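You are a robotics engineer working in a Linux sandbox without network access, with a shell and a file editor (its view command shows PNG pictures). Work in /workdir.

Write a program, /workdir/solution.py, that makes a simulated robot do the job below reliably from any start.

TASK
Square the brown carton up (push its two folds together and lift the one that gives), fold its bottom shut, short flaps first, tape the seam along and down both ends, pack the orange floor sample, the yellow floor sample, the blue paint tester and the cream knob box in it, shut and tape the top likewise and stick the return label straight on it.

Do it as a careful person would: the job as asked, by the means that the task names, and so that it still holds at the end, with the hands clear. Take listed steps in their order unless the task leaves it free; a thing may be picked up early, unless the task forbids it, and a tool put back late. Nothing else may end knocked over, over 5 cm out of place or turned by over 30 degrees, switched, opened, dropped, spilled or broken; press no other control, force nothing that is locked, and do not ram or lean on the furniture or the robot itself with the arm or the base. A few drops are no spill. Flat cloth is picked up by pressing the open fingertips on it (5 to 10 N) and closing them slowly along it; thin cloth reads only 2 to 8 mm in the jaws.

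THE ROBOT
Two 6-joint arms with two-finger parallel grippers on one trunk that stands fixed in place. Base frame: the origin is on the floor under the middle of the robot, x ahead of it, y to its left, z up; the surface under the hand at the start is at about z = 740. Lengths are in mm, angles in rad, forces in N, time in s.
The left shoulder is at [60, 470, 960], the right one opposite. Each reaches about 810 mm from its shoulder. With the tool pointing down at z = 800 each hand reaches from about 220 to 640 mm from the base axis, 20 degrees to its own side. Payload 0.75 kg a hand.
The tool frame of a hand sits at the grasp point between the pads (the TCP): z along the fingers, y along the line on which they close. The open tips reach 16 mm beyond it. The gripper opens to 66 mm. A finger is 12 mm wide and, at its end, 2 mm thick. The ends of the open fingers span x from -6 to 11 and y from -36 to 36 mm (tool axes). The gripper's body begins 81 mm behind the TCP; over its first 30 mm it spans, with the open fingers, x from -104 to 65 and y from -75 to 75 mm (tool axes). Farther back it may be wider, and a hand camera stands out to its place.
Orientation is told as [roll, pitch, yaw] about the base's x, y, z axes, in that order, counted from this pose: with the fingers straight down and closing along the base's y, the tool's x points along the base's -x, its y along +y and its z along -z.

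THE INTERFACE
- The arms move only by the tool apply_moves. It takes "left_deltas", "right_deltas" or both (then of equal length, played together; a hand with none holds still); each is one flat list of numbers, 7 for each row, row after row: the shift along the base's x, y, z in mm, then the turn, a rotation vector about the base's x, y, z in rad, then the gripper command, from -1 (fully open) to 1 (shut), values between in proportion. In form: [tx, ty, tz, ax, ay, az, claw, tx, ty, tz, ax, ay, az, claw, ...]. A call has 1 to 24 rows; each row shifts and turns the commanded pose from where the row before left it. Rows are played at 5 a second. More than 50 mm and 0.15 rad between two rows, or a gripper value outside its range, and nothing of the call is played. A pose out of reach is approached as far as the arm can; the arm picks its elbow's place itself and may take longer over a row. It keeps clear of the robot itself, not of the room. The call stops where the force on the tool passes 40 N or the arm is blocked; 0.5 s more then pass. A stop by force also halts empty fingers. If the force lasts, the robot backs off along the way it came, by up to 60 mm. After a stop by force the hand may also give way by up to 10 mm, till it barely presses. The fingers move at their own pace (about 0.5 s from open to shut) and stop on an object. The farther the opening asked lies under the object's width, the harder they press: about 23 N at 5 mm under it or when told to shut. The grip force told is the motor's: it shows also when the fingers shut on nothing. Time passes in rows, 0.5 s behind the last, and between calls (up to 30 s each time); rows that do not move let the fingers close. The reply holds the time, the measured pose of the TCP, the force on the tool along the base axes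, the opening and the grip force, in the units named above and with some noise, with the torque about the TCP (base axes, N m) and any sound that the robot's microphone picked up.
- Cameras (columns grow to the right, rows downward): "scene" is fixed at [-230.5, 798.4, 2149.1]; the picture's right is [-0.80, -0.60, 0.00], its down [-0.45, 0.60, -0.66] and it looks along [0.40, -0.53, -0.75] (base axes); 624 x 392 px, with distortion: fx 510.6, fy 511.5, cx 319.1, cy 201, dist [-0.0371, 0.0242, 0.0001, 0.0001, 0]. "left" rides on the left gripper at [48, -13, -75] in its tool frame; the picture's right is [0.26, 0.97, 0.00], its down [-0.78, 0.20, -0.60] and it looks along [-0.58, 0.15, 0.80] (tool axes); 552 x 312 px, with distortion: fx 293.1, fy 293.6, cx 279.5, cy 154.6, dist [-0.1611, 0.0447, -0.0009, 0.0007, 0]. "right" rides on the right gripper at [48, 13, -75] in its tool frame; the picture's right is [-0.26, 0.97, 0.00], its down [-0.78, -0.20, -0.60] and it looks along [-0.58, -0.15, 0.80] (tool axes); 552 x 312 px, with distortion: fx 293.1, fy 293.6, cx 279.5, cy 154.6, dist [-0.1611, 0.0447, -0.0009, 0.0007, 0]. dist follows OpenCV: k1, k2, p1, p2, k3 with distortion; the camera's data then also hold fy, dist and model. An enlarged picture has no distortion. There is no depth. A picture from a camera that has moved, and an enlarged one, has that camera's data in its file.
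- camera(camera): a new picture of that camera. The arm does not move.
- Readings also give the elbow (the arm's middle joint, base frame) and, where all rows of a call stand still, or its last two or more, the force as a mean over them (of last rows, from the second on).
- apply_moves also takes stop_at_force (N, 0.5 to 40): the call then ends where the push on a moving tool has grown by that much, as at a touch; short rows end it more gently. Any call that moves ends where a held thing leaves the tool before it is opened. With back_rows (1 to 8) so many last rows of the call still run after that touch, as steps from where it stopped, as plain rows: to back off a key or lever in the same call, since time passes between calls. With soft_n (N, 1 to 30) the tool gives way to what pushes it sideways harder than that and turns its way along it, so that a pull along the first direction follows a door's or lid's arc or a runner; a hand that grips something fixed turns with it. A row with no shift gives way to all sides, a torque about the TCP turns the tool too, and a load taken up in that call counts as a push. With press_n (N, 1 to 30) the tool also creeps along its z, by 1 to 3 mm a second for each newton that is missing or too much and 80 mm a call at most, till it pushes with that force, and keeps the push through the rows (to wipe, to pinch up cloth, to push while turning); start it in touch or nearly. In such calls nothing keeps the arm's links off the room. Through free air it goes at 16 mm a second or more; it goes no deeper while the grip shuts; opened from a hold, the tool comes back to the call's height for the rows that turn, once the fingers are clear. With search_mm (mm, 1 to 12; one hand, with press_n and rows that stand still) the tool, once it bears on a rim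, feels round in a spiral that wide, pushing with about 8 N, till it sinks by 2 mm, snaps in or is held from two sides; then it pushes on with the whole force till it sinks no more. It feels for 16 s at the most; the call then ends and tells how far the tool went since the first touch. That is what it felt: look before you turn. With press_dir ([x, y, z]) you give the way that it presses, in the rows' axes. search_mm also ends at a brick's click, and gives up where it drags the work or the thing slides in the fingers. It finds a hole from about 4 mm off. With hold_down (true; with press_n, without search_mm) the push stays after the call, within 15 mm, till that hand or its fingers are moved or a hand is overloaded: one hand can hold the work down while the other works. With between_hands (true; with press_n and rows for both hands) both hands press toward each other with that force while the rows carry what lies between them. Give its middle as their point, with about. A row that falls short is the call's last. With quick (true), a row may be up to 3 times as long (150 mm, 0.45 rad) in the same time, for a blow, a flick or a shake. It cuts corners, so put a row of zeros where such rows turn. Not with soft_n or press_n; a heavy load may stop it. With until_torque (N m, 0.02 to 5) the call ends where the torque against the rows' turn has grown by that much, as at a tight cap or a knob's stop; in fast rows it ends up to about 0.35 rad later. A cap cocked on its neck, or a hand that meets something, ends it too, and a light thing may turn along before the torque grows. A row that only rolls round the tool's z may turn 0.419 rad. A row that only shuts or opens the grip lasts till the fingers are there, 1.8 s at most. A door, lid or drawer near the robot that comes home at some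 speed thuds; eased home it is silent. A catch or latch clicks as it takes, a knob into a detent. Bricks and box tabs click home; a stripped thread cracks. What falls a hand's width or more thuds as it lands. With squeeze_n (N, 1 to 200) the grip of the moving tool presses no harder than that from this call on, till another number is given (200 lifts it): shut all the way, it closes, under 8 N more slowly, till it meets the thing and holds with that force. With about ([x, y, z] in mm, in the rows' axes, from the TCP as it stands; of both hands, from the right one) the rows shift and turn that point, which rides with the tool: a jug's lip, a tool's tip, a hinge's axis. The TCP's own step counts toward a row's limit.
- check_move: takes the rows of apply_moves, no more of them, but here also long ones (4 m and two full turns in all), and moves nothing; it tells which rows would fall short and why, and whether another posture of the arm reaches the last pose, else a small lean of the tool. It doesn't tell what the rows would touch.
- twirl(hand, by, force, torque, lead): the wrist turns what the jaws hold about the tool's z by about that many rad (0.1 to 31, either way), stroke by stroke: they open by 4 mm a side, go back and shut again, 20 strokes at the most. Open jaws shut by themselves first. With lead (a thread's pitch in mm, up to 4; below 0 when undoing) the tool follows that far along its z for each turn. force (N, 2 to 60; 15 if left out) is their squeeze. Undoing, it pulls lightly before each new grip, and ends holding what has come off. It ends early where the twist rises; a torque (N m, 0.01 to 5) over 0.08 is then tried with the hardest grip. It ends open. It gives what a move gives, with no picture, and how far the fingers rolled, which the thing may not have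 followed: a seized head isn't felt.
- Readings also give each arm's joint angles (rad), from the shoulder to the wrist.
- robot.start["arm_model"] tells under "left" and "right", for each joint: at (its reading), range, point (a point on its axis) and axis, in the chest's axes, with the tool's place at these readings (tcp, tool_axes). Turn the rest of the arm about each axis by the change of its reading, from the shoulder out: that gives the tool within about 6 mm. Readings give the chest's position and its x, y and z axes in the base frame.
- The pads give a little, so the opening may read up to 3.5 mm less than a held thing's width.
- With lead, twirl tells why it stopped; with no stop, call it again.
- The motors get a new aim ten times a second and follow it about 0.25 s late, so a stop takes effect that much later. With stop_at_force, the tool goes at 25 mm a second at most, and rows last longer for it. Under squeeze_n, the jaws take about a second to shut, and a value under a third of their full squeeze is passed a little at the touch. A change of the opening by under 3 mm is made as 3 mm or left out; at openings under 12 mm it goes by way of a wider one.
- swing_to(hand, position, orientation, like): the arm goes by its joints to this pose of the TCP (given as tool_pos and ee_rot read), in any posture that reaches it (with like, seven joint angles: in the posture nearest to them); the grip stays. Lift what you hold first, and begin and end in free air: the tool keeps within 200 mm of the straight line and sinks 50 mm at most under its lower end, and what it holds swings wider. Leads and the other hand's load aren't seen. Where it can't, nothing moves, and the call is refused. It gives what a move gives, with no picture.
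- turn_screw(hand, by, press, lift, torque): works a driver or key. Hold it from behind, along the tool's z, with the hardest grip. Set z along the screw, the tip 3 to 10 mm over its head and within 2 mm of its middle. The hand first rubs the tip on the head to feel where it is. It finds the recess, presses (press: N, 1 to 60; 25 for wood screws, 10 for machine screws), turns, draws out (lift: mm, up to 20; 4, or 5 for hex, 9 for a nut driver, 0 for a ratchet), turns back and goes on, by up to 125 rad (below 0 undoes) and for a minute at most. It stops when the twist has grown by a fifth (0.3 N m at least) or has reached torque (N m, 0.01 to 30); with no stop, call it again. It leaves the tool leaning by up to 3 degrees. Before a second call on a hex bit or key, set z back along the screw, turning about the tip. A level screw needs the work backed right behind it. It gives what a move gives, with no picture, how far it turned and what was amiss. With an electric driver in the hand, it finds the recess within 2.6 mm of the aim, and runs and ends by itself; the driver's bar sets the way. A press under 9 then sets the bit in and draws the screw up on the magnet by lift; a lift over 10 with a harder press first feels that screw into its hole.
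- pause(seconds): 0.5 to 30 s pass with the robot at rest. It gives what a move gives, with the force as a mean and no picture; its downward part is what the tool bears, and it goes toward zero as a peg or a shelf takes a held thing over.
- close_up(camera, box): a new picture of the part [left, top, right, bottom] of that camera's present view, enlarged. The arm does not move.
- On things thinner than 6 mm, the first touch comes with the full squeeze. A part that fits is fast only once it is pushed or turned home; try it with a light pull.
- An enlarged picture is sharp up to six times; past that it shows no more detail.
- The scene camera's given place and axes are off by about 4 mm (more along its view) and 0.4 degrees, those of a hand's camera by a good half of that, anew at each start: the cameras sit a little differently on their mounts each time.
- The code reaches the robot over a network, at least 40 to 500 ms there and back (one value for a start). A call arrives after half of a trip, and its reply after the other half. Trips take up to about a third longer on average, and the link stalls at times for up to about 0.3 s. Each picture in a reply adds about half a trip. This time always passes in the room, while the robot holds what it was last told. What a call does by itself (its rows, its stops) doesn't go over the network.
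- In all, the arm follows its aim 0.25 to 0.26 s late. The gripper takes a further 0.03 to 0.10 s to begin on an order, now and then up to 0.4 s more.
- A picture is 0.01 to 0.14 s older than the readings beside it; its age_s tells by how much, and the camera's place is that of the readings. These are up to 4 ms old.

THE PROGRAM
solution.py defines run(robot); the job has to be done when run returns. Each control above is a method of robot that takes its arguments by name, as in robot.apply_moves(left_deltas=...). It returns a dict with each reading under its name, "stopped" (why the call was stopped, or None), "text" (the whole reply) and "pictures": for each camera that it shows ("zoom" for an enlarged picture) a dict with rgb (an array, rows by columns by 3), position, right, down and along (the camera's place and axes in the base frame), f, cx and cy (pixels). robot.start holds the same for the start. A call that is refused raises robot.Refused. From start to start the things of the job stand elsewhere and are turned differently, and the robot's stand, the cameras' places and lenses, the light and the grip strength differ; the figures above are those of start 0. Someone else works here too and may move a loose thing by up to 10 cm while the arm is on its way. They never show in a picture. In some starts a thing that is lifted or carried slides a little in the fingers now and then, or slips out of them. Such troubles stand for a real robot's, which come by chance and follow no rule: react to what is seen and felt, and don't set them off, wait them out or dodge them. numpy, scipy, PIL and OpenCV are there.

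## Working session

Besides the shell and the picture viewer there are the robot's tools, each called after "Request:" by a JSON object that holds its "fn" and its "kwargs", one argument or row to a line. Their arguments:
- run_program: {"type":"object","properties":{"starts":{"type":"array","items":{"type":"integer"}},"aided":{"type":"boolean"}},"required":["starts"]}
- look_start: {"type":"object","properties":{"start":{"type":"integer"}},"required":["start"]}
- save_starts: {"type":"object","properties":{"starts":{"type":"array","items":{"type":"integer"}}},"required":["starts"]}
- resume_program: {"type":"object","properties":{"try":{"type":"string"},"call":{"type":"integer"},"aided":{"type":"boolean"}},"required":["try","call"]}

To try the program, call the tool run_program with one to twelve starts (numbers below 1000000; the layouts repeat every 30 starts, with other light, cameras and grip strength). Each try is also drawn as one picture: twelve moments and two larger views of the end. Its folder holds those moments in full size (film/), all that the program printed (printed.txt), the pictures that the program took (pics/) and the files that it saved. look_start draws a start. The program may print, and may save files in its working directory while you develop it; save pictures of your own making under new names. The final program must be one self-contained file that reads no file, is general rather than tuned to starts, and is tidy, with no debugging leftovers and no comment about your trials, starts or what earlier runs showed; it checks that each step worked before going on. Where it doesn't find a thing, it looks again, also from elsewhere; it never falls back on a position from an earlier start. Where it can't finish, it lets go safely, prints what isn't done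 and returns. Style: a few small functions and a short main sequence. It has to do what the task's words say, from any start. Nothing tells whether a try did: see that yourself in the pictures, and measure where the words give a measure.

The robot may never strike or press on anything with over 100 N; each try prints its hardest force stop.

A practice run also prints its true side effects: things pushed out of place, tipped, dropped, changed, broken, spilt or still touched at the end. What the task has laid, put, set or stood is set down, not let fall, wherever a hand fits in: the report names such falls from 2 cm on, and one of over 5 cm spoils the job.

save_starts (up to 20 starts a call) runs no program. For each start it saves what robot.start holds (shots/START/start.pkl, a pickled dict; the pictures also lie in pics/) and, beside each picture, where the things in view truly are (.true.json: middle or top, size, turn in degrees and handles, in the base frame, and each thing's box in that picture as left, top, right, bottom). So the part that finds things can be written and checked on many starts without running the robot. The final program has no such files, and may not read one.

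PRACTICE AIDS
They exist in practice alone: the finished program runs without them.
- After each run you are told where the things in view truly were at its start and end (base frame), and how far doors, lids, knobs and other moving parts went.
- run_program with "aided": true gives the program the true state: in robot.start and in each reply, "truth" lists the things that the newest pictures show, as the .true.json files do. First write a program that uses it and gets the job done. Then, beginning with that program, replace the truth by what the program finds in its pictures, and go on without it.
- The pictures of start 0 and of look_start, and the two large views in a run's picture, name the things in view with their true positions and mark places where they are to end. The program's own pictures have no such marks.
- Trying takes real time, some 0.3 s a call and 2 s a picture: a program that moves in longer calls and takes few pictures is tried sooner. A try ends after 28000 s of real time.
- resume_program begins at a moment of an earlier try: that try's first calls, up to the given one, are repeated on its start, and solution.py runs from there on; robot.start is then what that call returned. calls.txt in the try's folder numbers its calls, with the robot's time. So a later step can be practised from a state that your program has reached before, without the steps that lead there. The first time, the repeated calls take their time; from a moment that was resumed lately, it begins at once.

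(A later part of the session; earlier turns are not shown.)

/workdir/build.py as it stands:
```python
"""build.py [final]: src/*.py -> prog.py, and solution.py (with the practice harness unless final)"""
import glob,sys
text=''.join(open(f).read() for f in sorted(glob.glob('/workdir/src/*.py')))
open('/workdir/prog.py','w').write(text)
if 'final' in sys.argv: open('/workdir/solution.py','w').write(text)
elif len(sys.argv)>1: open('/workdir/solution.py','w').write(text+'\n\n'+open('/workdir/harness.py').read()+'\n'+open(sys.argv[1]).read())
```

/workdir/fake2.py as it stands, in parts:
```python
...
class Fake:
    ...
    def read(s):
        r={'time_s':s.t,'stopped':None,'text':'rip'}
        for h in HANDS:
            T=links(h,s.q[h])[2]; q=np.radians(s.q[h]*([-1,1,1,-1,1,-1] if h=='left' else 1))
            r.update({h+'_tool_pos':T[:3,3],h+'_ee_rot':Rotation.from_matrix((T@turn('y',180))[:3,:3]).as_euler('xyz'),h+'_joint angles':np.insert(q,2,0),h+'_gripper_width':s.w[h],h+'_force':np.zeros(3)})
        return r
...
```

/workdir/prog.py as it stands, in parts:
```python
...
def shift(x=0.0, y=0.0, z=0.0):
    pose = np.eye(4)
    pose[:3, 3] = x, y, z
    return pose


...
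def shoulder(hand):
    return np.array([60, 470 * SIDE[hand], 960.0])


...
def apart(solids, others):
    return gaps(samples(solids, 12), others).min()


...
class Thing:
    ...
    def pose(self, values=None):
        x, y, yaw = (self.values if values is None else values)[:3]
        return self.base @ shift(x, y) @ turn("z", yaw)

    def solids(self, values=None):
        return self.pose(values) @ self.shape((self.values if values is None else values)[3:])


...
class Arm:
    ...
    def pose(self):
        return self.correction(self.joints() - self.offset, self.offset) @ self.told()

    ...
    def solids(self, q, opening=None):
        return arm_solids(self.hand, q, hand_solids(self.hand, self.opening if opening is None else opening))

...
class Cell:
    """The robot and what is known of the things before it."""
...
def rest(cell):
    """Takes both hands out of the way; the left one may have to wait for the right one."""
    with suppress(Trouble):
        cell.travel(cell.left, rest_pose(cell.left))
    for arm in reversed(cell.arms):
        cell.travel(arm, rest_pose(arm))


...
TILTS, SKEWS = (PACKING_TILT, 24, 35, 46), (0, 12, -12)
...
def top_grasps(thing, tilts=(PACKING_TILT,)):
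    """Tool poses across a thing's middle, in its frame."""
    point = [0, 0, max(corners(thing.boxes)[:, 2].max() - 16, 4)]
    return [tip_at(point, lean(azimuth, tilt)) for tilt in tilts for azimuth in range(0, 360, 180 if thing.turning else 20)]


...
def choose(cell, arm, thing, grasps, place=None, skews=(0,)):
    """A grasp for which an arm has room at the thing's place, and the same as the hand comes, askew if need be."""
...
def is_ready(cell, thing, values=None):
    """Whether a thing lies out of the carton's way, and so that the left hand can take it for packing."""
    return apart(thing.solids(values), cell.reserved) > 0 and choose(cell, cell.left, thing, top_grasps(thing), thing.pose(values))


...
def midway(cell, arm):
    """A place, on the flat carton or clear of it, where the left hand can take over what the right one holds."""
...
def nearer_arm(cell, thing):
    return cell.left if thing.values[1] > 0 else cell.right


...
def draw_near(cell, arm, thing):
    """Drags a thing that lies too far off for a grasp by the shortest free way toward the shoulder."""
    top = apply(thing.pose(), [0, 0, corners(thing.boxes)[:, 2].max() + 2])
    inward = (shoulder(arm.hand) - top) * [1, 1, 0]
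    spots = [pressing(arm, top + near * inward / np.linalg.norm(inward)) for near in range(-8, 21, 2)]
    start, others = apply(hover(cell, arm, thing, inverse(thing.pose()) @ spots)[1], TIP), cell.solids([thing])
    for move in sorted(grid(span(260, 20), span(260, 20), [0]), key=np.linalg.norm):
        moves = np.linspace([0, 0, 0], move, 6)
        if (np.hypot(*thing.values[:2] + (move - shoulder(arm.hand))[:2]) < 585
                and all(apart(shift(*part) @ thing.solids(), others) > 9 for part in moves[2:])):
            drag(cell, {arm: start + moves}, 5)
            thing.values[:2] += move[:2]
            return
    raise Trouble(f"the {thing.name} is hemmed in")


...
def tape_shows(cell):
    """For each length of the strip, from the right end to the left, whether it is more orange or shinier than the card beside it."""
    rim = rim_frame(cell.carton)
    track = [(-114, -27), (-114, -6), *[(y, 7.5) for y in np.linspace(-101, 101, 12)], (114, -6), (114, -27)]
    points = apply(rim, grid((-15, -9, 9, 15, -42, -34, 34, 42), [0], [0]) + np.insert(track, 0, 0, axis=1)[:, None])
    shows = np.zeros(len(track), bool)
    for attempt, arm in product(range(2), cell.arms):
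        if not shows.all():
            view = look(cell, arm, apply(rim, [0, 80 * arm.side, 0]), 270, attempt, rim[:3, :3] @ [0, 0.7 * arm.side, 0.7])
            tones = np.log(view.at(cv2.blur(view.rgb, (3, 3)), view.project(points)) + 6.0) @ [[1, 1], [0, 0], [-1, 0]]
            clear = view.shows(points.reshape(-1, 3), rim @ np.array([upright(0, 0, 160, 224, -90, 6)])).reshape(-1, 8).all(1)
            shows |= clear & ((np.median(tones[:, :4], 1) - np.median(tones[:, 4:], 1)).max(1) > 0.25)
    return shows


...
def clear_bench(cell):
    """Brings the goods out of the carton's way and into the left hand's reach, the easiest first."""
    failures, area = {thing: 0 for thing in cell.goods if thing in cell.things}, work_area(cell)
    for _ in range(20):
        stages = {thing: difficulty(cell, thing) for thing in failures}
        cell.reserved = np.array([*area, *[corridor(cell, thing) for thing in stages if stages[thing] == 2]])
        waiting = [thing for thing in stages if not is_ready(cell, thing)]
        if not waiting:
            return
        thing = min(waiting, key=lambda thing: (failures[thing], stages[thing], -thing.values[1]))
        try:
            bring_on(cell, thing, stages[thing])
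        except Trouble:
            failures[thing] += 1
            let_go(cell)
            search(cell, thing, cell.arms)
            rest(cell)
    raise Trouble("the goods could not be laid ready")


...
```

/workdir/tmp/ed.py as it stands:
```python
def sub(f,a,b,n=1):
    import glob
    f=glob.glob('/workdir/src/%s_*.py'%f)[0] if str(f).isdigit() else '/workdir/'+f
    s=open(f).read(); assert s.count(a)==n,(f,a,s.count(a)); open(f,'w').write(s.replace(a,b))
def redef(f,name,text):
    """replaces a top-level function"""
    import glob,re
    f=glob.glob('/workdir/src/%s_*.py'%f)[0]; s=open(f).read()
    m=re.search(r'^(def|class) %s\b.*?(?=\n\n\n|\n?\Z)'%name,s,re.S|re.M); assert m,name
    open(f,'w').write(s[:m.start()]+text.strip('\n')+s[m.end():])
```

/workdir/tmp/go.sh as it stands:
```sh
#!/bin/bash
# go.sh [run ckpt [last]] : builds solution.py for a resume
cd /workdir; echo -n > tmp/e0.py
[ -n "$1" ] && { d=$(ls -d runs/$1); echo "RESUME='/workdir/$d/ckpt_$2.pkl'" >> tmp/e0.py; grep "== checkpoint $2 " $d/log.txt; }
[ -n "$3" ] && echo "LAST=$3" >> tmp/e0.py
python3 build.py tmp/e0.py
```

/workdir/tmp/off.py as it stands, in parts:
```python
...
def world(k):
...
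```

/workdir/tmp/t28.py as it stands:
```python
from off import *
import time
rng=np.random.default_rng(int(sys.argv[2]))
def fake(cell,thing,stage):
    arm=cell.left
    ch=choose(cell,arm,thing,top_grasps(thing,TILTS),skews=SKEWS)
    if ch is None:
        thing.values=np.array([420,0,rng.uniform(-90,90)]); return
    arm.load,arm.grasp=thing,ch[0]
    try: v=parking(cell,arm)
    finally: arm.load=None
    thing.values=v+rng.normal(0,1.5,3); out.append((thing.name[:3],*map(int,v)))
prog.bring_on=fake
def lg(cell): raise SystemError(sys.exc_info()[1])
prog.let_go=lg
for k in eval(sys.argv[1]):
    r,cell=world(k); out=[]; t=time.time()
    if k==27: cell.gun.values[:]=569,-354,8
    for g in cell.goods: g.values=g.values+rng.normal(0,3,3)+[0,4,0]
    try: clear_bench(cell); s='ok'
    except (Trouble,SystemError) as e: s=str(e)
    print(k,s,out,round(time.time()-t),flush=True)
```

```bash
cd /workdir/tmp && cat > r4.py <<'EOF'
from ed import *
sub(7,'''                and all(apart(shift(*part) @ thing.solids(), others) > 9 for part in moves[2:])):''','''                and all(apart(shift(*part) @ thing.solids(), others) > 9 for part in moves[2:])
                and choose(cell, arm, thing, top_grasps(thing, TILTS), shift(*move) @ thing.pose(), SKEWS)):''')
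sub(7,'''"""Drags a thing that lies too far off for a grasp by the shortest free way toward the shoulder."""''','''"""Drags a thing that lies too far off or too tight for a grasp by the shortest free way to where it can be taken."""''')
sub(9,'''        waiting = [thing for thing in stages if not is_ready(cell, thing)]
''','''        waiting = [thing for thing in stages if not is_ready(cell, thing) and (failures[thing] < 3 or apart(thing.solids(), area) <= 0)]
''')
sub(9,'''"""Brings the goods out of the carton's way and into the left hand's reach, the easiest first."""''','''"""Brings the goods out of the carton's way and, if it can yet, into the left hand's reach, the easiest first."""''')
EOF
python3 r4.py; cd ..; python3 build.py; cd tmp; python3 - <<'EOF'
s=open('t28.py').read()
s=s.replace("""        thing.values=np.array([420,0,rng.uniform(-90,90)]); return
""","""        if stage==2: out.append('drag '+thing.name[:3]); draw_near(cell,nearer_arm(cell,thing),thing); out.append(thing.values.round()); rest(cell); return
        arm=cell.right; arm.load,arm.grasp=thing,choose(cell,arm,thing,top_grasps(thing,TILTS),skews=SKEWS)[0]
        try: thing.values=midway(cell,arm).astype(float); out.append('mid '+thing.name[:3])
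        finally: arm.load=None
        return
""").replace("prog.bring_on=fake","prog.bring_on=fake; prog.is_there=lambda *a,**k:1; Cell.hand_view=lambda *a: None").replace("r,cell=world(k);","r,cell=world(k); r.watch=lambda rows: 0; rest(cell);")
open('t28.py','w').write(s)
EOF
(timeout 200 python3 t28.py "range(0,30,2)" 2 > o1.txt 2>&1 & timeout 200 python3 t28.py "range(1,30,2)" 2 > o2.txt 2>&1 & wait); cat o1.txt o2.txt | sed "s/'//g; s/array//g" | cut -c1-220
```

```text
0 ok [(kno, 330, 355, 90), (ora, 430, 370, 0), (yel, 570, 370, 0), mid pai, (pai, 450, 280, -90)] 2
2 ok [(ora, 370, 370, 0), (kno, 470, 355, -90), drag yel, ([578., 210., -88.]), (yel, 550, 325, -90)] 1
4 ok [(ora, 370, 370, 0), (kno, 610, 370, -180), (pai, 450, 250, -90)] 3
6 ok [(pai, 330, 370, 90), (ora, 450, 370, 0), (yel, 590, 370, 0), mid kno, (kno, 470, 280, 0)] 3
8 ok [(ora, 370, 370, -180), (yel, 510, 370, 0), mid pai, (pai, 450, 280, -90), drag kno, ([516., 119.,  52.]), (kno, 650, 370, 0)] 4
10 ok [(kno, 330, 355, -90), (yel, 450, 370, 0), (ora, 590, 370, 0), mid pai, (pai, 450, 280, -180)] 1
12 ok [(yel, 550, 340, -150), (ora, 370, 340, -30), drag kno, ([ 546.,  163., -122.]), (kno, 450, 250, -90)] 2
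14 ok [(ora, 370, 370, 0), (pai, 470, 370, -90), drag kno, ([627., 328., -69.])] 6
16 ok [(ora, 370, 370, 0), (yel, 610, 370, 0), (kno, 470, 265, 120)] 2
18 ok [(yel, 370, 370, 0), (pai, 490, 370, -90), (ora, 610, 370, 0), mid kno, (kno, 470, 295, -180), (kno, 470, 295, -180)] 3
20 ok [(ora, 610, 370, 0), (yel, 370, 370, 0)] 1
22 ok [(ora, 370, 370, 0), (yel, 510, 370, 0), (kno, 630, 370, 0), (pai, 450, 280, 90)] 2
24 ok [(ora, 370, 370, 0), (kno, 630, 355, 120)] 1
26 ok [(yel, 490, 370, 0), (kno, 610, 370, -180), (ora, 450, 265, -90)] 2
28 ok [(ora, 370, 370, 0), (yel, 510, 370, 0), (pai, 450, 280, -90)] 1
1 ok [(kno, 350, 370, 0), (yel, 470, 370, 0), (ora, 590, 340, 90), mid pai, (pai, 450, 280, -180)] 2
3 ok [(yel, 370, 370, 0), (ora, 510, 370, 0), mid pai, (pai, 450, 280, 0), drag kno, ([ 536.,  131., -112.]), (kno, 610, 355, -90)] 3
5 ok [(ora, 370, 370, 0), (kno, 590, 370, 0)] 1
7 ok [(ora, 370, 340, 150), (yel, 510, 370, 0), mid kno, (kno, 630, 370, 0)] 1
9 ok [(yel, 590, 370, 0), (pai, 330, 370, -90), (ora, 490, 235, 0)] 3
11 ok [(yel, 370, 370, 0), (ora, 510, 370, 0), mid pai, (pai, 450, 280, -90), mid kno, (kno, 610, 355, -90)] 3
13 ok [(yel, 370, 370, 0), (kno, 490, 370, -180), (pai, 590, 370, 0), drag ora, ([ 583.,  213., -144.]), (ora, 450, 265, -90)] 2
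15 ok [(ora, 370, 370, 0), (yel, 490, 325, -120), drag kno, ([576., 215.,  83.]), (kno, 650, 355, 120)] 2
17 ok [(ora, 370, 370, 0), (kno, 570, 370, 0), (pai, 590, 280, 150)] 2
19 ok [(yel, 370, 370, 0), (ora, 490, 340, 60), (pai, 650, 370, 0)] 2
21 ok [(ora, 530, 370, 0), (yel, 370, 370, -180), (kno, 450, 280, 120)] 1
23 ok [(kno, 450, 370, 0), (pai, 550, 370, 90), (yel, 490, 280, 0)] 2
25 ok [(ora, 370, 370, 0), (kno, 650, 355, 120)] 1
27 ok [(pai, 330, 370, 90), (ora, 450, 370, 0), (yel, 590, 370, -180), (kno, 570, 280, 0)] 3
29 ok [(kno, 350, 370, 0), (ora, 570, 250, -30)] 2
```

```bash
cd /workdir/tmp && python3 - <<'EOF'
from ed import *
sub(8,'''((np.median(tones[:, :4], 1) - np.median(tones[:, 4:], 1)).max(1) > 0.25)''','''(np.maximum(np.median(tones[:, :4], 1) - np.median(tones[:, 4:], 1), 0).sum(1) > 0.25)''')
EOF
cd .. && tmp/go.sh
```

```text
(no output)
```

Request:
{"fn": "run_program", "kwargs": {
  "starts": [27,57,87,91,92,110,112,113,115,107,95,102],
  "aided": true
}}

```text
start 27: the program ran to its end; ended at 1705 s after 745 calls; force stops 0; side effects: none; picture: runs/111_start27/film.png
truly, at the start (base frame, mm): brown carton middle [391.0, 2.0, 742.0], turned -1.0 degrees; orange floor sample middle [325.0, 256.0, 750.0], turned -179.0 degrees; brown carton inside top [390.0, -43.0, 823.0], turned -1.0 degrees; yellow floor sample middle [623.0, 254.0, 750.0], turned 110.0 degrees; blue paint tester middle [450.0, 260.0, 760.0], turned 142.0 degrees; cream knob box middle [539.0, 231.0, 759.0], turned -93.0 degrees; return label middle [541.0, -214.0, 815.0], turned -88.0 degrees; brown carton left bottom flap middle [359.0, -85.0, 748.0], turned to 0.0 degrees (shut 90.0, open 0.0); brown carton left top flap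 middle [363.0, 90.0, 748.0], turned to 0.0 degrees (shut 90.0, open 0.0); brown carton front bottom flap middle [390.0, -89.0, 742.0], turned to 0.0 degrees (shut 90.0, open 0.0); brown carton front top flap middle [393.0, 93.0, 742.0], turned to 0.0 degrees (shut 90.0, open 0.0); brown carton left wall middle [361.0, 3.0, 748.0], turned to 2.0 degrees (shut 90.0, open 0.0); brown carton back bottom flap middle [549.0, -93.0, 751.0], turned to 0.0 degrees (shut 90.0, open 0.0); label feeder middle [567.0, -213.0, 777.0], turned -88.0 degrees; brown carton back top flap middle [553.0, 90.0, 751.0], turned to 0.0 degrees (shut 90.0, open 0.0); brown carton back wall middle [551.0, -1.0, 751.0], turned to 178.0 degrees (shut 90.0, open 0.0)
truly, at the end (base frame, mm): brown carton middle [467.0, 3.0, 792.0], turned -83.0 degrees; return label middle [349.0, -8.0, 845.0], turned 8.0 degrees; red tape gun middle [524.0, -384.0, 769.0], turned -4.0 degrees; brown carton left wall middle [372.0, 103.0, 792.0], turned to 89.2 degrees (shut 90.0, open 0.0); brown carton left top flap middle [377.0, 63.0, 836.0], turned to 94.7 degrees (shut 90.0, open 0.0); brown carton right top flap middle [394.0, -78.0, 837.0], turned to 93.6 degrees (shut 90.0, open 0.0); brown carton right wall middle [399.0, -119.0, 792.0], turned to 89.2 degrees (shut 90.0, open 0.0)
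truly, parts that move: brown carton left bottom flap turns from 90 (shut) to 0 (open) degrees: 0 at the start, -13.8 to 167.4 on the way, 89.7 at the end; brown carton left top flap turns from 90 (shut) to 0 (open) degrees: 0 at the start, -12.5 to 166.8 on the way, 94.7 at the end; brown carton front bottom flap turns from 90 (shut) to 0 (open) degrees: 0 at the start, -0.1 to 90.6 on the way, 90 at the end; brown carton front top flap turns from 90 (shut) to 0 (open) degrees: 0 at the start, -1.5 to 90.6 on the way, 90.5 at the end; brown carton left wall turns from 90 (shut) to 0 (open) degrees: 2 at the start, 2 to 135 on the way, 89.2 at the end; brown carton back bottom flap turns from 90 (shut) to 0 (open) degrees: 0 at the start, -85 to 90.7 on the way, 90 at the end; brown carton back top flap turns from 90 (shut) to 0 (open) degrees: 0 at the start, -4.7 to 90.5 on the way, 90.5 at the end; brown carton back wall turns from 90 (shut) to 0 (open) degrees: 178 at the start, 45 to 178 on the way, 90.8 at the end
done

start 57: the program ran to its end; ended at 1854 s after 845 calls; force stops 0; side effects: none; picture: runs/111_start57/film.png
truly, at the start (base frame, mm): brown carton middle [391.0, 2.0, 742.0], turned -1.0 degrees; orange floor sample middle [325.0, 256.0, 750.0], turned -179.0 degrees; brown carton inside top [390.0, -43.0, 823.0], turned -1.0 degrees; yellow floor sample middle [623.0, 255.0, 750.0], turned 110.0 degrees; blue paint tester middle [450.0, 260.0, 760.0], turned 142.0 degrees; cream knob box middle [539.0, 231.0, 759.0], turned -93.0 degrees; return label middle [541.0, -213.0, 815.0], turned -88.0 degrees; brown carton left bottom flap middle [360.0, -85.0, 748.0], turned to 0.0 degrees (shut 90.0, open 0.0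); brown carton front bottom flap middle [390.0, -89.0, 742.0], turned to 0.0 degrees (shut 90.0, open 0.0); brown carton left wall middle [361.0, 3.0, 748.0], turned to 2.0 degrees (shut 90.0, open 0.0); brown carton left top flap middle [363.0, 90.0, 748.0], turned to 0.0 degrees (shut 90.0, open 0.0); brown carton back bottom flap middle [549.0, -93.0, 751.0], turned to 0.0 degrees (shut 90.0, open 0.0); brown carton front top flap middle [393.0, 93.0, 742.0], turned to 0.0 degrees (shut 90.0, open 0.0); label feeder middle [567.0, -213.0, 777.0], turned -88.0 degrees; brown carton back wall middle [551.0, -1.0, 751.0], turned to 178.0 degrees (shut 90.0, open 0.0); brown carton back top flap middle [553.0, 90.0, 751.0], turned to 0.0 degrees (shut 90.0, open 0.0)
truly, at the end (base frame, mm): brown carton middle [478.0, 21.0, 792.0], turned -75.0 degrees; return label middle [362.0, -8.0, 845.0], turned 16.0 degrees; brown carton left wall middle [369.0, 109.0, 792.0], turned to 91.1 degrees (shut 90.0, open 0.0); red tape gun middle [525.0, -386.0, 769.0], turned -4.0 degrees; brown carton left top flap middle [379.0, 70.0, 836.0], turned to 94.6 degrees (shut 90.0, open 0.0); brown carton right top flap middle [418.0, -67.0, 837.0], turned to 93.5 degrees (shut 90.0, open 0.0); brown carton right wall middle [428.0, -107.0, 792.0], turned to 91.1 degrees (shut 90.0, open 0.0)
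truly, parts that move: brown carton left bottom flap turns from 90 (shut) to 0 (open) degrees: 0 at the start, -13 to 167.4 on the way, 89.7 at the end; brown carton front bottom flap turns from 90 (shut) to 0 (open) degrees: 0 at the start, -0.2 to 90.5 on the way, 90 at the end; brown carton left wall turns from 90 (shut) to 0 (open) degrees: 2 at the start, 2 to 135 on the way, 91.1 at the end; brown carton left top flap turns from 90 (shut) to 0 (open) degrees: 0 at the start, -14.1 to 166.9 on the way, 94.6 at the end; brown carton back bottom flap turns from 90 (shut) to 0 (open) degrees: 0 at the start, -52.7 to 90.7 on the way, 90 at the end; brown carton front top flap turns from 90 (shut) to 0 (open) degrees: 0 at the start, -0.8 to 90.5 on the way, 90.4 at the end; brown carton back wall turns from 90 (shut) to 0 (open) degrees: 178 at the start, 45 to 178 on the way, 88.9 at the end; brown carton back top flap turns from 90 (shut) to 0 (open) degrees: 0 at the start, -4.9 to 90.5 on the way, 90.5 at the end
done

start 87: the program ran to its end; ended at 1711 s after 712 calls; force stops 0; side effects: none; picture: runs/111_start87/film.png
truly, at the start (base frame, mm): brown carton middle [391.0, 2.0, 742.0], turned -1.0 degrees; orange floor sample middle [325.0, 256.0, 750.0], turned -179.0 degrees; brown carton inside top [390.0, -43.0, 823.0], turned -1.0 degrees; yellow floor sample middle [623.0, 254.0, 750.0], turned 110.0 degrees; blue paint tester middle [450.0, 260.0, 760.0], turned 142.0 degrees; cream knob box middle [539.0, 231.0, 759.0], turned -93.0 degrees; return label middle [541.0, -214.0, 815.0], turned -88.0 degrees; brown carton left top flap middle [363.0, 90.0, 748.0], turned to 0.0 degrees (shut 90.0, open 0.0); brown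 carton front top flap middle [393.0, 93.0, 742.0], turned to 0.0 degrees (shut 90.0, open 0.0); brown carton left wall middle [361.0, 3.0, 748.0], turned to 2.0 degrees (shut 90.0, open 0.0); brown carton back top flap middle [553.0, 90.0, 751.0], turned to 0.0 degrees (shut 90.0, open 0.0); brown carton left bottom flap middle [359.0, -85.0, 748.0], turned to 0.0 degrees (shut 90.0, open 0.0); brown carton right top flap middle [583.0, 85.0, 745.0], turned to -0.0 degrees (shut 90.0, open 0.0); brown carton front bottom flap middle [390.0, -89.0, 742.0], turned to 0.0 degrees (shut 90.0, open 0.0); brown carton back wall middle [551.0, -1.0, 751.0], turned to 178.0 degrees (shut 90.0, open 0.0); brown carton back bottom flap middle [549.0, -93.0, 751.0], turned to 0.0 degrees (shut 90.0, open 0.0)
truly, at the end (base frame, mm): brown carton middle [476.0, 18.0, 792.0], turned -73.0 degrees; return label middle [362.0, -13.0, 845.0], turned 17.0 degrees; red tape gun middle [531.0, -385.0, 769.0], turned -4.0 degrees; brown carton left wall middle [364.0, 104.0, 792.0], turned to 91.7 degrees (shut 90.0, open 0.0); brown carton left top flap middle [375.0, 65.0, 835.0], turned to 95.4 degrees (shut 90.0, open 0.0); brown carton right top flap middle [418.0, -71.0, 836.0], turned to 95.1 degrees (shut 90.0, open 0.0); brown carton right wall middle [429.0, -111.0, 792.0], turned to 91.7 degrees (shut 90.0, open 0.0)
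truly, parts that move: brown carton left top flap turns from 90 (shut) to 0 (open) degrees: 0 at the start, -12.3 to 167 on the way, 95.4 at the end; brown carton front top flap turns from 90 (shut) to 0 (open) degrees: 0 at the start, -0.6 to 90.5 on the way, 90.4 at the end; brown carton left wall turns from 90 (shut) to 0 (open) degrees: 2 at the start, 2 to 135 on the way, 91.7 at the end; brown carton back top flap turns from 90 (shut) to 0 (open) degrees: 0 at the start, -4.1 to 90.5 on the way, 90.5 at the end; brown carton left bottom flap turns from 90 (shut) to 0 (open) degrees: 0 at the start, -13.2 to 167.2 on the way, 89.7 at the end; brown carton right top flap turns from 90 (shut) to 0 (open) degrees: -0 at the start, -7.2 to 166.5 on the way, 95.1 at the end; brown carton front bottom flap turns from 90 (shut) to 0 (open) degrees: 0 at the start, -0.1 to 90.4 on the way, 90 at the end; brown carton back wall turns from 90 (shut) to 0 (open) degrees: 178 at the start, 45 to 178 on the way, 88.3 at the end
done

start 91: the program ran to its end; ended at 1453 s after 700 calls; force stops 0; side effects: none; picture: runs/111_start91/film.png
truly, at the start (base frame, mm): brown carton middle [428.0, -30.0, 742.0], turned -90.0 degrees; orange floor sample middle [305.0, 145.0, 750.0], turned 135.0 degrees; brown carton inside top [383.0, -30.0, 823.0], turned -90.0 degrees; yellow floor sample middle [416.0, 175.0, 750.0], turned -92.0 degrees; blue paint tester middle [616.0, -33.0, 760.0], turned -165.0 degrees; cream knob box middle [618.0, 197.0, 759.0], turned 0.0 degrees; return label middle [648.0, -300.0, 815.0], turned -90.0 degrees; brown carton back bottom flap middle [337.0, -190.0, 751.0], turned to 0.0 degrees (shut 90.0, open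 0.0); brown carton back wall middle [428.0, -190.0, 751.0], turned to 178.0 degrees (shut 90.0, open 0.0); brown carton back top flap middle [519.0, -190.0, 751.0], turned to 0.0 degrees (shut 90.0, open 0.0); brown carton front bottom flap middle [337.0, -30.0, 742.0], turned to 0.0 degrees (shut 90.0, open 0.0); brown carton left bottom flap middle [341.0, 0.0, 748.0], turned to 0.0 degrees (shut 90.0, open 0.0); brown carton left wall middle [428.0, 0.0, 748.0], turned to 2.0 degrees (shut 90.0, open 0.0); brown carton front top flap middle [519.0, -30.0, 742.0], turned to 0.0 degrees (shut 90.0, open 0.0); brown carton left top flap middle [515.0, 0.0, 748.0], turned to 0.0 degrees (shut 90.0, open 0.0); red tape gun middle [452.0, -418.0, 769.0], turned 5.0 degrees
truly, at the end (base frame, mm): brown carton middle [468.0, 24.0, 792.0], turned -73.0 degrees; return label middle [355.0, -13.0, 845.0], turned 16.0 degrees; red tape gun middle [456.0, -414.0, 769.0], turned 13.0 degrees; brown carton left wall middle [356.0, 108.0, 792.0], turned to 90.7 degrees (shut 90.0, open 0.0); brown carton left top flap middle [368.0, 69.0, 838.0], turned to 92.3 degrees (shut 90.0, open 0.0); brown carton right top flap middle [411.0, -67.0, 838.0], turned to 91.4 degrees (shut 90.0, open 0.0); brown carton right wall middle [423.0, -106.0, 792.0], turned to 90.7 degrees (shut 90.0, open 0.0)
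truly, parts that move: brown carton back bottom flap turns from 90 (shut) to 0 (open) degrees: 0 at the start, -76.8 to 90.7 on the way, 90 at the end; brown carton back wall turns from 90 (shut) to 0 (open) degrees: 178 at the start, 45 to 178 on the way, 89.3 at the end; brown carton back top flap turns from 90 (shut) to 0 (open) degrees: 0 at the start, -4 to 90.4 on the way, 90.4 at the end; brown carton front bottom flap turns from 90 (shut) to 0 (open) degrees: 0 at the start, -0.1 to 90.5 on the way, 90 at the end; brown carton left bottom flap turns from 90 (shut) to 0 (open) degrees: 0 at the start, -13.6 to 167.2 on the way, 89.7 at the end; brown carton left wall turns from 90 (shut) to 0 (open) degrees: 2 at the start, 2 to 135 on the way, 90.7 at the end; brown carton front top flap turns from 90 (shut) to 0 (open) degrees: 0 at the start, -1.6 to 90.5 on the way, 90.4 at the end; brown carton left top flap turns from 90 (shut) to 0 (open) degrees: 0 at the start, -12.7 to 164.2 on the way, 92.3 at the end
done

start 92: the program ran to its end; ended at 747 s after 345 calls; force stops 0; side effects: none; picture: runs/111_start92/film.png
truly, at the start (base frame, mm): brown carton middle [422.0, 14.0, 742.0], turned -82.0 degrees; orange floor sample middle [432.0, 315.0, 750.0], turned 76.0 degrees; brown carton inside top [377.0, 8.0, 823.0], turned -82.0 degrees; yellow floor sample middle [643.0, 111.0, 750.0], turned -83.0 degrees; blue paint tester middle [643.0, 297.0, 760.0], turned -45.0 degrees; cream knob box middle [557.0, 213.0, 759.0], turned -93.0 degrees; return label middle [659.0, -178.0, 815.0], turned -90.0 degrees; brown carton back bottom flap middle [353.0, -157.0, 751.0], turned to 0.0 degrees (shut 90.0, open 0.0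); brown carton front bottom flap middle [331.0, 2.0, 742.0], turned to 0.0 degrees (shut 90.0, open 0.0); brown carton left bottom flap middle [331.0, 32.0, 748.0], turned to 0.0 degrees (shut 90.0, open 0.0); brown carton back wall middle [443.0, -144.0, 751.0], turned to 178.0 degrees (shut 90.0, open 0.0); brown carton left wall middle [417.0, 44.0, 748.0], turned to 2.0 degrees (shut 90.0, open 0.0); brown carton back top flap middle [534.0, -132.0, 751.0], turned to 0.0 degrees (shut 90.0, open 0.0); brown carton front top flap middle [512.0, 27.0, 742.0], turned to 0.0 degrees (shut 90.0, open 0.0); brown carton left top flap middle [504.0, 56.0, 748.0], turned to 0.0 degrees (shut 90.0, open 0.0); red tape gun middle [493.0, -359.0, 769.0], turned -1.0 degrees
truly, at the end (base frame, mm): brown carton middle [358.0, -140.0, 871.0], turned -34.0 degrees; orange floor sample middle [367.0, 372.0, 750.0], turned 0.0 degrees; brown carton inside top [404.0, -72.0, 916.0], turned -34.0 degrees; yellow floor sample middle [549.0, 328.0, 750.0], turned -90.0 degrees; blue paint tester middle [667.0, 220.0, 760.0], turned -44.0 degrees; cream knob box middle [469.0, 357.0, 759.0], turned -89.0 degrees; return label middle [659.0, -178.0, 815.0], turned -90.0 degrees; brown carton front bottom flap middle [381.0, -106.0, 922.0], turned to 90.3 degrees (shut 90.0, open 0.0); brown carton right bottom flap middle [459.0, -112.0, 915.0], turned to 94.4 degrees (shut 90.0, open 0.0); red tape gun middle [490.0, -358.0, 769.0], turned -3.0 degrees; brown carton right wall middle [494.0, -133.0, 871.0], turned to 92.1 degrees (shut 90.0, open 0.0); brown carton front top flap middle [358.0, -139.0, 780.0], turned to 1.1 degrees (shut 90.0, open 0.0); brown carton left bottom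 flap middle [343.0, -29.0, 915.0], turned to 94.8 degrees (shut 90.0, open 0.0); brown carton back bottom flap middle [422.0, -35.0, 922.0], turned to 90.4 degrees (shut 90.0, open 0.0); brown carton left wall middle [309.0, -8.0, 871.0], turned to 92.1 degrees (shut 90.0, open 0.0); brown carton right top flap middle [494.0, -133.0, 784.0], turned to 0.2 degrees (shut 90.0, open 0.0)
truly, parts that move: brown carton back bottom flap turns from 90 (shut) to 0 (open) degrees: 0 at the start, -78.9 to 90.4 on the way, 90.4 at the end; brown carton front bottom flap turns from 90 (shut) to 0 (open) degrees: 0 at the start, -0.1 to 90.4 on the way, 90.3 at the end; brown carton left bottom flap turns from 90 (shut) to 0 (open) degrees: 0 at the start, -12.2 to 167.6 on the way, 94.8 at the end; brown carton back wall turns from 90 (shut) to 0 (open) degrees: 178 at the start, 45 to 178 on the way, 87.9 at the end; brown carton left wall turns from 90 (shut) to 0 (open) degrees: 2 at the start, 2 to 135 on the way, 92.1 at the end; brown carton back top flap turns from 90 (shut) to 0 (open) degrees: 0 at the start, 0 to 3.6 on the way, 0.6 at the end; brown carton front top flap turns from 90 (shut) to 0 (open) degrees: 0 at the start, -1 to 1.4 on the way, 1.1 at the end; brown carton left top flap turns from 90 (shut) to 0 (open) degrees: 0 at the start, 0 to 0 on the way, -0 at the end
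STOP in turn it over the left hand has no free way

start 110: the program ran to its end; ended at 1355 s after 615 calls; force stops 0; side effects: none; picture: runs/111_start110/film.png
truly, at the start (base frame, mm): brown carton middle [428.0, 70.0, 742.0], turned -90.0 degrees; orange floor sample middle [304.0, 298.0, 750.0], turned 29.0 degrees; brown carton inside top [383.0, 70.0, 823.0], turned -90.0 degrees; yellow floor sample middle [416.0, 275.0, 750.0], turned -92.0 degrees; blue paint tester middle [637.0, 248.0, 760.0], turned 18.0 degrees; cream knob box middle [484.0, 366.0, 759.0], turned -83.0 degrees; return label middle [648.0, -200.0, 815.0], turned -90.0 degrees; brown carton back bottom flap middle [337.0, -90.0, 751.0], turned to 0.0 degrees (shut 90.0, open 0.0); brown carton front bottom flap middle [337.0, 70.0, 742.0], turned to 0.0 degrees (shut 90.0, open 0.0); brown carton left bottom flap middle [341.0, 100.0, 748.0], turned to 0.0 degrees (shut 90.0, open 0.0); brown carton right bottom flap middle [341.0, -120.0, 745.0], turned to -0.0 degrees (shut 90.0, open 0.0); brown carton back wall middle [428.0, -90.0, 751.0], turned to 178.0 degrees (shut 90.0, open 0.0); brown carton left wall middle [428.0, 100.0, 748.0], turned to 2.0 degrees (shut 90.0, open 0.0); brown carton right wall middle [428.0, -120.0, 745.0], turned to 2.0 degrees (shut 90.0, open 0.0); brown carton left top flap middle [515.0, 100.0, 748.0], turned to 0.0 degrees (shut 90.0, open 0.0); brown carton back top flap middle [519.0, -90.0, 751.0], turned to 0.0 degrees (shut 90.0, open 0.0)
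truly, at the end (base frame, mm): brown carton middle [475.0, 10.0, 792.0], turned -70.0 degrees; return label middle [361.0, -22.0, 845.0], turned 19.0 degrees; red tape gun middle [441.0, -317.0, 769.0], turned 3.0 degrees; brown carton right top flap middle [422.0, -82.0, 838.0], turned to 91.7 degrees (shut 90.0, open 0.0); brown carton left wall middle [360.0, 90.0, 792.0], turned to 91.9 degrees (shut 90.0, open 0.0); brown carton right wall middle [435.0, -121.0, 792.0], turned to 91.9 degrees (shut 90.0, open 0.0); brown carton left top flap middle [372.0, 51.0, 837.0], turned to 92.4 degrees (shut 90.0, open 0.0)
truly, parts that move: brown carton back bottom flap turns from 90 (shut) to 0 (open) degrees: 0 at the start, -84.7 to 90.4 on the way, 90 at the end; brown carton front bottom flap turns from 90 (shut) to 0 (open) degrees: 0 at the start, -0.1 to 90.5 on the way, 90 at the end; brown carton left bottom flap turns from 90 (shut) to 0 (open) degrees: 0 at the start, -13.3 to 166.9 on the way, 89.7 at the end; brown carton right bottom flap turns from 90 (shut) to 0 (open) degrees: -0 at the start, -8.2 to 167.1 on the way, 89.7 at the end; brown carton back wall turns from 90 (shut) to 0 (open) degrees: 178 at the start, 45 to 178 on the way, 88.1 at the end; brown carton left wall turns from 90 (shut) to 0 (open) degrees: 2 at the start, 2 to 135 on the way, 91.9 at the end; brown carton right wall turns from 90 (shut) to 0 (open) degrees: 2 at the start, 2 to 135 on the way, 91.9 at the end; brown carton left top flap turns from 90 (shut) to 0 (open) degrees: 0 at the start, -13 to 164 on the way, 92.4 at the end
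done

start 112: the program ran to its end; ended at 498 s after 211 calls; force stops 0; side effects: none; picture: runs/111_start112/film.png
truly, at the start (base frame, mm): brown carton middle [452.0, -29.0, 742.0], turned -81.0 degrees; orange floor sample middle [343.0, 240.0, 750.0], turned -112.0 degrees; brown carton inside top [408.0, -37.0, 823.0], turned -81.0 degrees; yellow floor sample middle [473.0, 229.0, 750.0], turned 169.0 degrees; blue paint tester middle [420.0, 139.0, 760.0], turned 180.0 degrees; cream knob box middle [620.0, 180.0, 759.0], turned 30.0 degrees; return label middle [746.0, -324.0, 815.0], turned -74.0 degrees; brown carton back bottom flap middle [387.0, -202.0, 751.0], turned to 0.0 degrees (shut 90.0, open 0.0); brown carton front bottom flap middle [361.0, -44.0, 742.0], turned to 0.0 degrees (shut 90.0, open 0.0); brown carton left bottom flap middle [360.0, -14.0, 748.0], turned to 0.0 degrees (shut 90.0, open 0.0); brown carton back wall middle [477.0, -187.0, 751.0], turned to 178.0 degrees (shut 90.0, open 0.0); brown carton left wall middle [447.0, 0.0, 748.0], turned to 2.0 degrees (shut 90.0, open 0.0); brown carton left top flap middle [533.0, 14.0, 748.0], turned to 0.0 degrees (shut 90.0, open 0.0); brown carton back top flap middle [567.0, -173.0, 751.0], turned to 0.0 degrees (shut 90.0, open 0.0); brown carton front top flap middle [542.0, -15.0, 742.0], turned to 0.0 degrees (shut 90.0, open 0.0); red tape gun middle [492.0, -382.0, 769.0], turned 23.0 degrees
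truly, at the end (base frame, mm): brown carton middle [516.0, 74.0, 742.0], turned -106.0 degrees; orange floor sample middle [370.0, 371.0, 750.0], turned -180.0 degrees; yellow floor sample middle [512.0, 372.0, 750.0], turned -180.0 degrees; blue paint tester middle [627.0, 373.0, 760.0], turned 179.0 degrees; cream knob box middle [449.0, 281.0, 759.0], turned 99.0 degrees; return label middle [746.0, -324.0, 815.0], turned -74.0 degrees; red tape gun middle [492.0, -382.0, 769.0], turned 23.0 degrees; brown carton left bottom flap middle [450.0, 161.0, 810.0], turned to 0.2 degrees (shut 90.0, open 0.0); brown carton left wall middle [534.0, 137.0, 810.0], turned to 54.3 degrees (shut 90.0, open 0.0); brown carton back bottom flap middle [412.0, 7.0, 902.0], turned to -39.7 degrees (shut 90.0, open 0.0); brown carton right bottom flap middle [389.0, -54.0, 807.0], turned to -0.0 degrees (shut 90.0, open 0.0)
truly, parts that move: brown carton back bottom flap turns from 90 (shut) to 0 (open) degrees: 0 at the start, -78.6 to 0.4 on the way, -39.7 at the end; brown carton front bottom flap turns from 90 (shut) to 0 (open) degrees: 0 at the start, -0.1 to 0.2 on the way, 0.2 at the end; brown carton left bottom flap turns from 90 (shut) to 0 (open) degrees: 0 at the start, 0 to 0.3 on the way, 0.2 at the end; brown carton back wall turns from 90 (shut) to 0 (open) degrees: 178 at the start, 72 to 178 on the way, 125.7 at the end; brown carton left wall turns from 90 (shut) to 0 (open) degrees: 2 at the start, 2 to 108 on the way, 54.3 at the end; brown carton left top flap turns from 90 (shut) to 0 (open) degrees: 0 at the start, -0.4 to 0 on the way, -0.4 at the end; brown carton back top flap turns from 90 (shut) to 0 (open) degrees: 0 at the start, -0.3 to 0 on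 the way, -0.3 at the end; brown carton front top flap turns from 90 (shut) to 0 (open) degrees: 0 at the start, 0 to 0.8 on the way, 0.7 at the end
STOP in square the carton the carton is not as expected

start 113: the program ran to its end; ended at 272 s after 116 calls; force stops 0; side effects: none; picture: runs/111_start113/film.png
truly, at the start (base frame, mm): brown carton middle [435.0, 73.0, 742.0], turned -92.0 degrees; orange floor sample middle [357.0, 414.0, 750.0], turned -80.0 degrees; brown carton inside top [390.0, 75.0, 823.0], turned -92.0 degrees; yellow floor sample middle [640.0, 201.0, 750.0], turned -79.0 degrees; blue paint tester middle [320.0, 249.0, 760.0], turned 48.0 degrees; cream knob box middle [614.0, 321.0, 759.0], turned 30.0 degrees; return label middle [665.0, -200.0, 815.0], turned -78.0 degrees; brown carton back bottom flap middle [338.0, -84.0, 751.0], turned to 0.0 degrees (shut 90.0, open 0.0); brown carton front bottom flap middle [343.0, 76.0, 742.0], turned to 0.0 degrees (shut 90.0, open 0.0); brown carton left bottom flap middle [348.0, 106.0, 748.0], turned to 0.0 degrees (shut 90.0, open 0.0); brown carton back wall middle [430.0, -87.0, 751.0], turned to 178.0 degrees (shut 90.0, open 0.0); brown carton left wall middle [436.0, 103.0, 748.0], turned to 2.0 degrees (shut 90.0, open 0.0); brown carton back top flap middle [521.0, -90.0, 751.0], turned to 0.0 degrees (shut 90.0, open 0.0); brown carton front top flap middle [526.0, 70.0, 742.0], turned to 0.0 degrees (shut 90.0, open 0.0); brown carton left top flap middle [523.0, 100.0, 748.0], turned to 0.0 degrees (shut 90.0, open 0.0)
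truly, at the end (base frame, mm): brown carton middle [464.0, 60.0, 742.0], turned -91.0 degrees; orange floor sample middle [357.0, 414.0, 750.0], turned -80.0 degrees; brown carton inside top [420.0, 60.0, 823.0], turned -91.0 degrees; yellow floor sample middle [494.0, 277.0, 750.0], turned -151.0 degrees; blue paint tester middle [460.0, 370.0, 760.0], turned 47.0 degrees; cream knob box middle [614.0, 321.0, 759.0], turned 30.0 degrees; return label middle [665.0, -200.0, 815.0], turned -78.0 degrees; red tape gun middle [430.0, -359.0, 769.0], turned 9.0 degrees
truly, parts that move: brown carton back bottom flap turns from 90 (shut) to 0 (open) degrees: 0 at the start, 0 to 0.4 on the way, 0.4 at the end; brown carton front bottom flap turns from 90 (shut) to 0 (open) degrees: 0 at the start, 0 to 0.1 on the way, 0 at the end; brown carton left bottom flap turns from 90 (shut) to 0 (open) degrees: 0 at the start, 0 to 0.3 on the way, 0.3 at the end; brown carton back wall turns from 90 (shut) to 0 (open) degrees: 178 at the start, 178 to 178 on the way, 178 at the end; brown carton left wall turns from 90 (shut) to 0 (open) degrees: 2 at the start, 2 to 2 on the way, 2 at the end; brown carton back top flap turns from 90 (shut) to 0 (open) degrees: 0 at the start, 0 to 0 on the way, 0 at the end; brown carton front top flap turns from 90 (shut) to 0 (open) degrees: 0 at the start, 0 to 0 on the way, 0 at the end; brown carton left top flap turns from 90 (shut) to 0 (open) degrees: 0 at the start, 0 to 0 on the way, 0 at the end
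STOP in square the carton zero-size array to reduction operation minimum which has no identity

start 115: the program ran to its end; ended at 1449 s after 651 calls; force stops 0; side effects: none; picture: runs/111_start115/film.png
truly, at the start (base frame, mm): brown carton middle [428.0, 70.0, 742.0], turned -90.0 degrees; orange floor sample middle [296.0, 263.0, 750.0], turned 122.0 degrees; brown carton inside top [383.0, 70.0, 823.0], turned -90.0 degrees; yellow floor sample middle [470.0, 289.0, 750.0], turned -96.0 degrees; blue paint tester middle [562.0, 331.0, 760.0], turned -90.0 degrees; cream knob box middle [616.0, 234.0, 759.0], turned 106.0 degrees; return label middle [648.0, -200.0, 815.0], turned -90.0 degrees; brown carton back bottom flap middle [337.0, -90.0, 751.0], turned to 0.0 degrees (shut 90.0, open 0.0); brown carton front bottom flap middle [337.0, 70.0, 742.0], turned to 0.0 degrees (shut 90.0, open 0.0); brown carton left bottom flap middle [341.0, 100.0, 748.0], turned to 0.0 degrees (shut 90.0, open 0.0); brown carton back wall middle [428.0, -90.0, 751.0], turned to 178.0 degrees (shut 90.0, open 0.0); brown carton left wall middle [428.0, 100.0, 748.0], turned to 2.0 degrees (shut 90.0, open 0.0); brown carton back top flap middle [519.0, -90.0, 751.0], turned to 0.0 degrees (shut 90.0, open 0.0); brown carton left top flap middle [515.0, 100.0, 748.0], turned to 0.0 degrees (shut 90.0, open 0.0); brown carton front top flap middle [519.0, 70.0, 742.0], turned to 0.0 degrees (shut 90.0, open 0.0); red tape gun middle [452.0, -318.0, 769.0], turned 5.0 degrees
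truly, at the end (base frame, mm): brown carton middle [475.0, 31.0, 792.0], turned -74.0 degrees; return label middle [360.0, -3.0, 845.0], turned 15.0 degrees; red tape gun middle [444.0, -317.0, 769.0], turned 2.0 degrees; brown carton left wall middle [365.0, 114.0, 792.0], turned to 89.1 degrees (shut 90.0, open 0.0); brown carton left top flap middle [377.0, 76.0, 837.0], turned to 93.7 degrees (shut 90.0, open 0.0); brown carton right top flap middle [416.0, -61.0, 838.0], turned to 91.9 degrees (shut 90.0, open 0.0); brown carton right wall middle [428.0, -100.0, 792.0], turned to 89.1 degrees (shut 90.0, open 0.0)
truly, parts that move: brown carton back bottom flap turns from 90 (shut) to 0 (open) degrees: 0 at the start, -80.2 to 90.7 on the way, 90 at the end; brown carton front bottom flap turns from 90 (shut) to 0 (open) degrees: 0 at the start, -0.4 to 90.6 on the way, 90 at the end; brown carton left bottom flap turns from 90 (shut) to 0 (open) degrees: 0 at the start, -13.4 to 167.7 on the way, 89.7 at the end; brown carton back wall turns from 90 (shut) to 0 (open) degrees: 178 at the start, 45 to 178 on the way, 90.9 at the end; brown carton left wall turns from 90 (shut) to 0 (open) degrees: 2 at the start, 2 to 135 on the way, 89.1 at the end; brown carton back top flap turns from 90 (shut) to 0 (open) degrees: 0 at the start, -4.4 to 90.4 on the way, 90.3 at the end; brown carton left top flap turns from 90 (shut) to 0 (open) degrees: 0 at the start, -12.3 to 166.6 on the way, 93.7 at the end; brown carton front top flap turns from 90 (shut) to 0 (open) degrees: 0 at the start, -1.9 to 90.5 on the way, 90.4 at the end
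done

start 107: the program ran to its end; ended at 523 s after 218 calls; force stops 0; side effects: none; picture: runs/111_start107/film.png
truly, at the start (base frame, mm): brown carton middle [366.0, 53.0, 742.0], turned -77.0 degrees; orange floor sample middle [329.0, 315.0, 750.0], turned -73.0 degrees; brown carton inside top [323.0, 42.0, 823.0], turned -77.0 degrees; yellow floor sample middle [472.0, 276.0, 750.0], turned -114.0 degrees; blue paint tester middle [608.0, 95.0, 760.0], turned 142.0 degrees; cream knob box middle [577.0, 232.0, 759.0], turned -31.0 degrees; return label middle [667.0, -182.0, 815.0], turned -90.0 degrees; brown carton back bottom flap middle [314.0, -124.0, 751.0], turned to 0.0 degrees (shut 90.0, open 0.0); brown carton back wall middle [403.0, -103.0, 751.0], turned to 178.0 degrees (shut 90.0, open 0.0); brown carton back top flap middle [492.0, -82.0, 751.0], turned to 0.0 degrees (shut 90.0, open 0.0); brown carton front bottom flap middle [277.0, 32.0, 742.0], turned to 0.0 degrees (shut 90.0, open 0.0); brown carton left bottom flap middle [274.0, 62.0, 748.0], turned to 0.0 degrees (shut 90.0, open 0.0); brown carton left wall middle [359.0, 82.0, 748.0], turned to 2.0 degrees (shut 90.0, open 0.0); brown carton left top flap middle [444.0, 102.0, 748.0], turned to 0.0 degrees (shut 90.0, open 0.0); red tape gun middle [434.0, -264.0, 769.0], turned -3.0 degrees; brown carton front top flap middle [455.0, 74.0, 742.0], turned to 0.0 degrees (shut 90.0, open 0.0)
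truly, at the end (base frame, mm): brown carton middle [446.0, 56.0, 742.0], turned -83.0 degrees; orange floor sample middle [369.0, 375.0, 750.0], turned 0.0 degrees; yellow floor sample middle [491.0, 328.0, 750.0], turned -151.0 degrees; blue paint tester middle [591.0, 286.0, 760.0], turned 171.0 degrees; cream knob box middle [608.0, 376.0, 759.0], turned 0.0 degrees; return label middle [667.0, -182.0, 815.0], turned -90.0 degrees; red tape gun middle [433.0, -269.0, 769.0], turned -1.0 degrees; brown carton left bottom flap middle [351.0, 110.0, 811.0], turned to 0.2 degrees (shut 90.0, open 0.0); brown carton back bottom flap middle [376.0, -45.0, 903.0], turned to -38.9 degrees (shut 90.0, open 0.0); brown carton right bottom flap middle [379.0, -112.0, 808.0], turned to -1.4 degrees (shut 90.0, open 0.0); brown carton left wall middle [437.0, 121.0, 811.0], turned to 55.4 degrees (shut 90.0, open 0.0); brown carton right wall middle [466.0, -100.0, 809.0], turned to 55.4 degrees (shut 90.0, open 0.0); brown carton left top flap middle [524.0, 133.0, 811.0], turned to -0.4 degrees (shut 90.0, open 0.0); brown carton back wall middle [457.0, -34.0, 877.0], turned to 124.6 degrees (shut 90.0, open 0.0)
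truly, parts that move: brown carton back bottom flap turns from 90 (shut) to 0 (open) degrees: 0 at the start, -79.8 to 0.4 on the way, -38.9 at the end; brown carton back wall turns from 90 (shut) to 0 (open) degrees: 178 at the start, 71 to 178 on the way, 124.6 at the end; brown carton back top flap turns from 90 (shut) to 0 (open) degrees: 0 at the start, -0.3 to 0 on the way, -0.3 at the end; brown carton front bottom flap turns from 90 (shut) to 0 (open) degrees: 0 at the start, -0.1 to 0.2 on the way, 0.2 at the end; brown carton left bottom flap turns from 90 (shut) to 0 (open) degrees: 0 at the start, 0 to 0.3 on the way, 0.2 at the end; brown carton left wall turns from 90 (shut) to 0 (open) degrees: 2 at the start, 2 to 109 on the way, 55.4 at the end; brown carton left top flap turns from 90 (shut) to 0 (open) degrees: 0 at the start, -0.4 to 0 on the way, -0.4 at the end; brown carton front top flap turns from 90 (shut) to 0 (open) degrees: 0 at the start, 0 to 0.7 on the way, 0.7 at the end
STOP in square the carton the carton is not as expected

start 95: the program ran to its end; ended at 1444 s after 684 calls; force stops 0; side effects: none; picture: runs/111_start95/film.png
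truly, at the start (base frame, mm): brown carton middle [421.0, 27.0, 742.0], turned -103.0 degrees; orange floor sample middle [314.0, 295.0, 750.0], turned -44.0 degrees; brown carton inside top [377.0, 37.0, 823.0], turned -103.0 degrees; yellow floor sample middle [489.0, 276.0, 750.0], turned 26.0 degrees; blue paint tester middle [624.0, 254.0, 760.0], turned 79.0 degrees; cream knob box middle [645.0, 72.0, 759.0], turned -26.0 degrees; return label middle [618.0, -178.0, 815.0], turned -104.0 degrees; brown carton back bottom flap middle [296.0, -108.0, 751.0], turned to 0.0 degrees (shut 90.0, open 0.0); brown carton back wall middle [385.0, -129.0, 751.0], turned to 178.0 degrees (shut 90.0, open 0.0); brown carton back top flap middle [474.0, -149.0, 751.0], turned to 0.0 degrees (shut 90.0, open 0.0); brown carton front bottom flap middle [332.0, 47.0, 742.0], turned to 0.0 degrees (shut 90.0, open 0.0); brown carton left bottom flap middle [342.0, 76.0, 748.0], turned to 0.0 degrees (shut 90.0, open 0.0); brown carton left wall middle [428.0, 56.0, 748.0], turned to 2.0 degrees (shut 90.0, open 0.0); brown carton front top flap middle [510.0, 6.0, 742.0], turned to 0.0 degrees (shut 90.0, open 0.0); brown carton left top flap middle [513.0, 37.0, 748.0], turned to 0.0 degrees (shut 90.0, open 0.0); label feeder middle [643.0, -184.0, 777.0], turned -104.0 degrees
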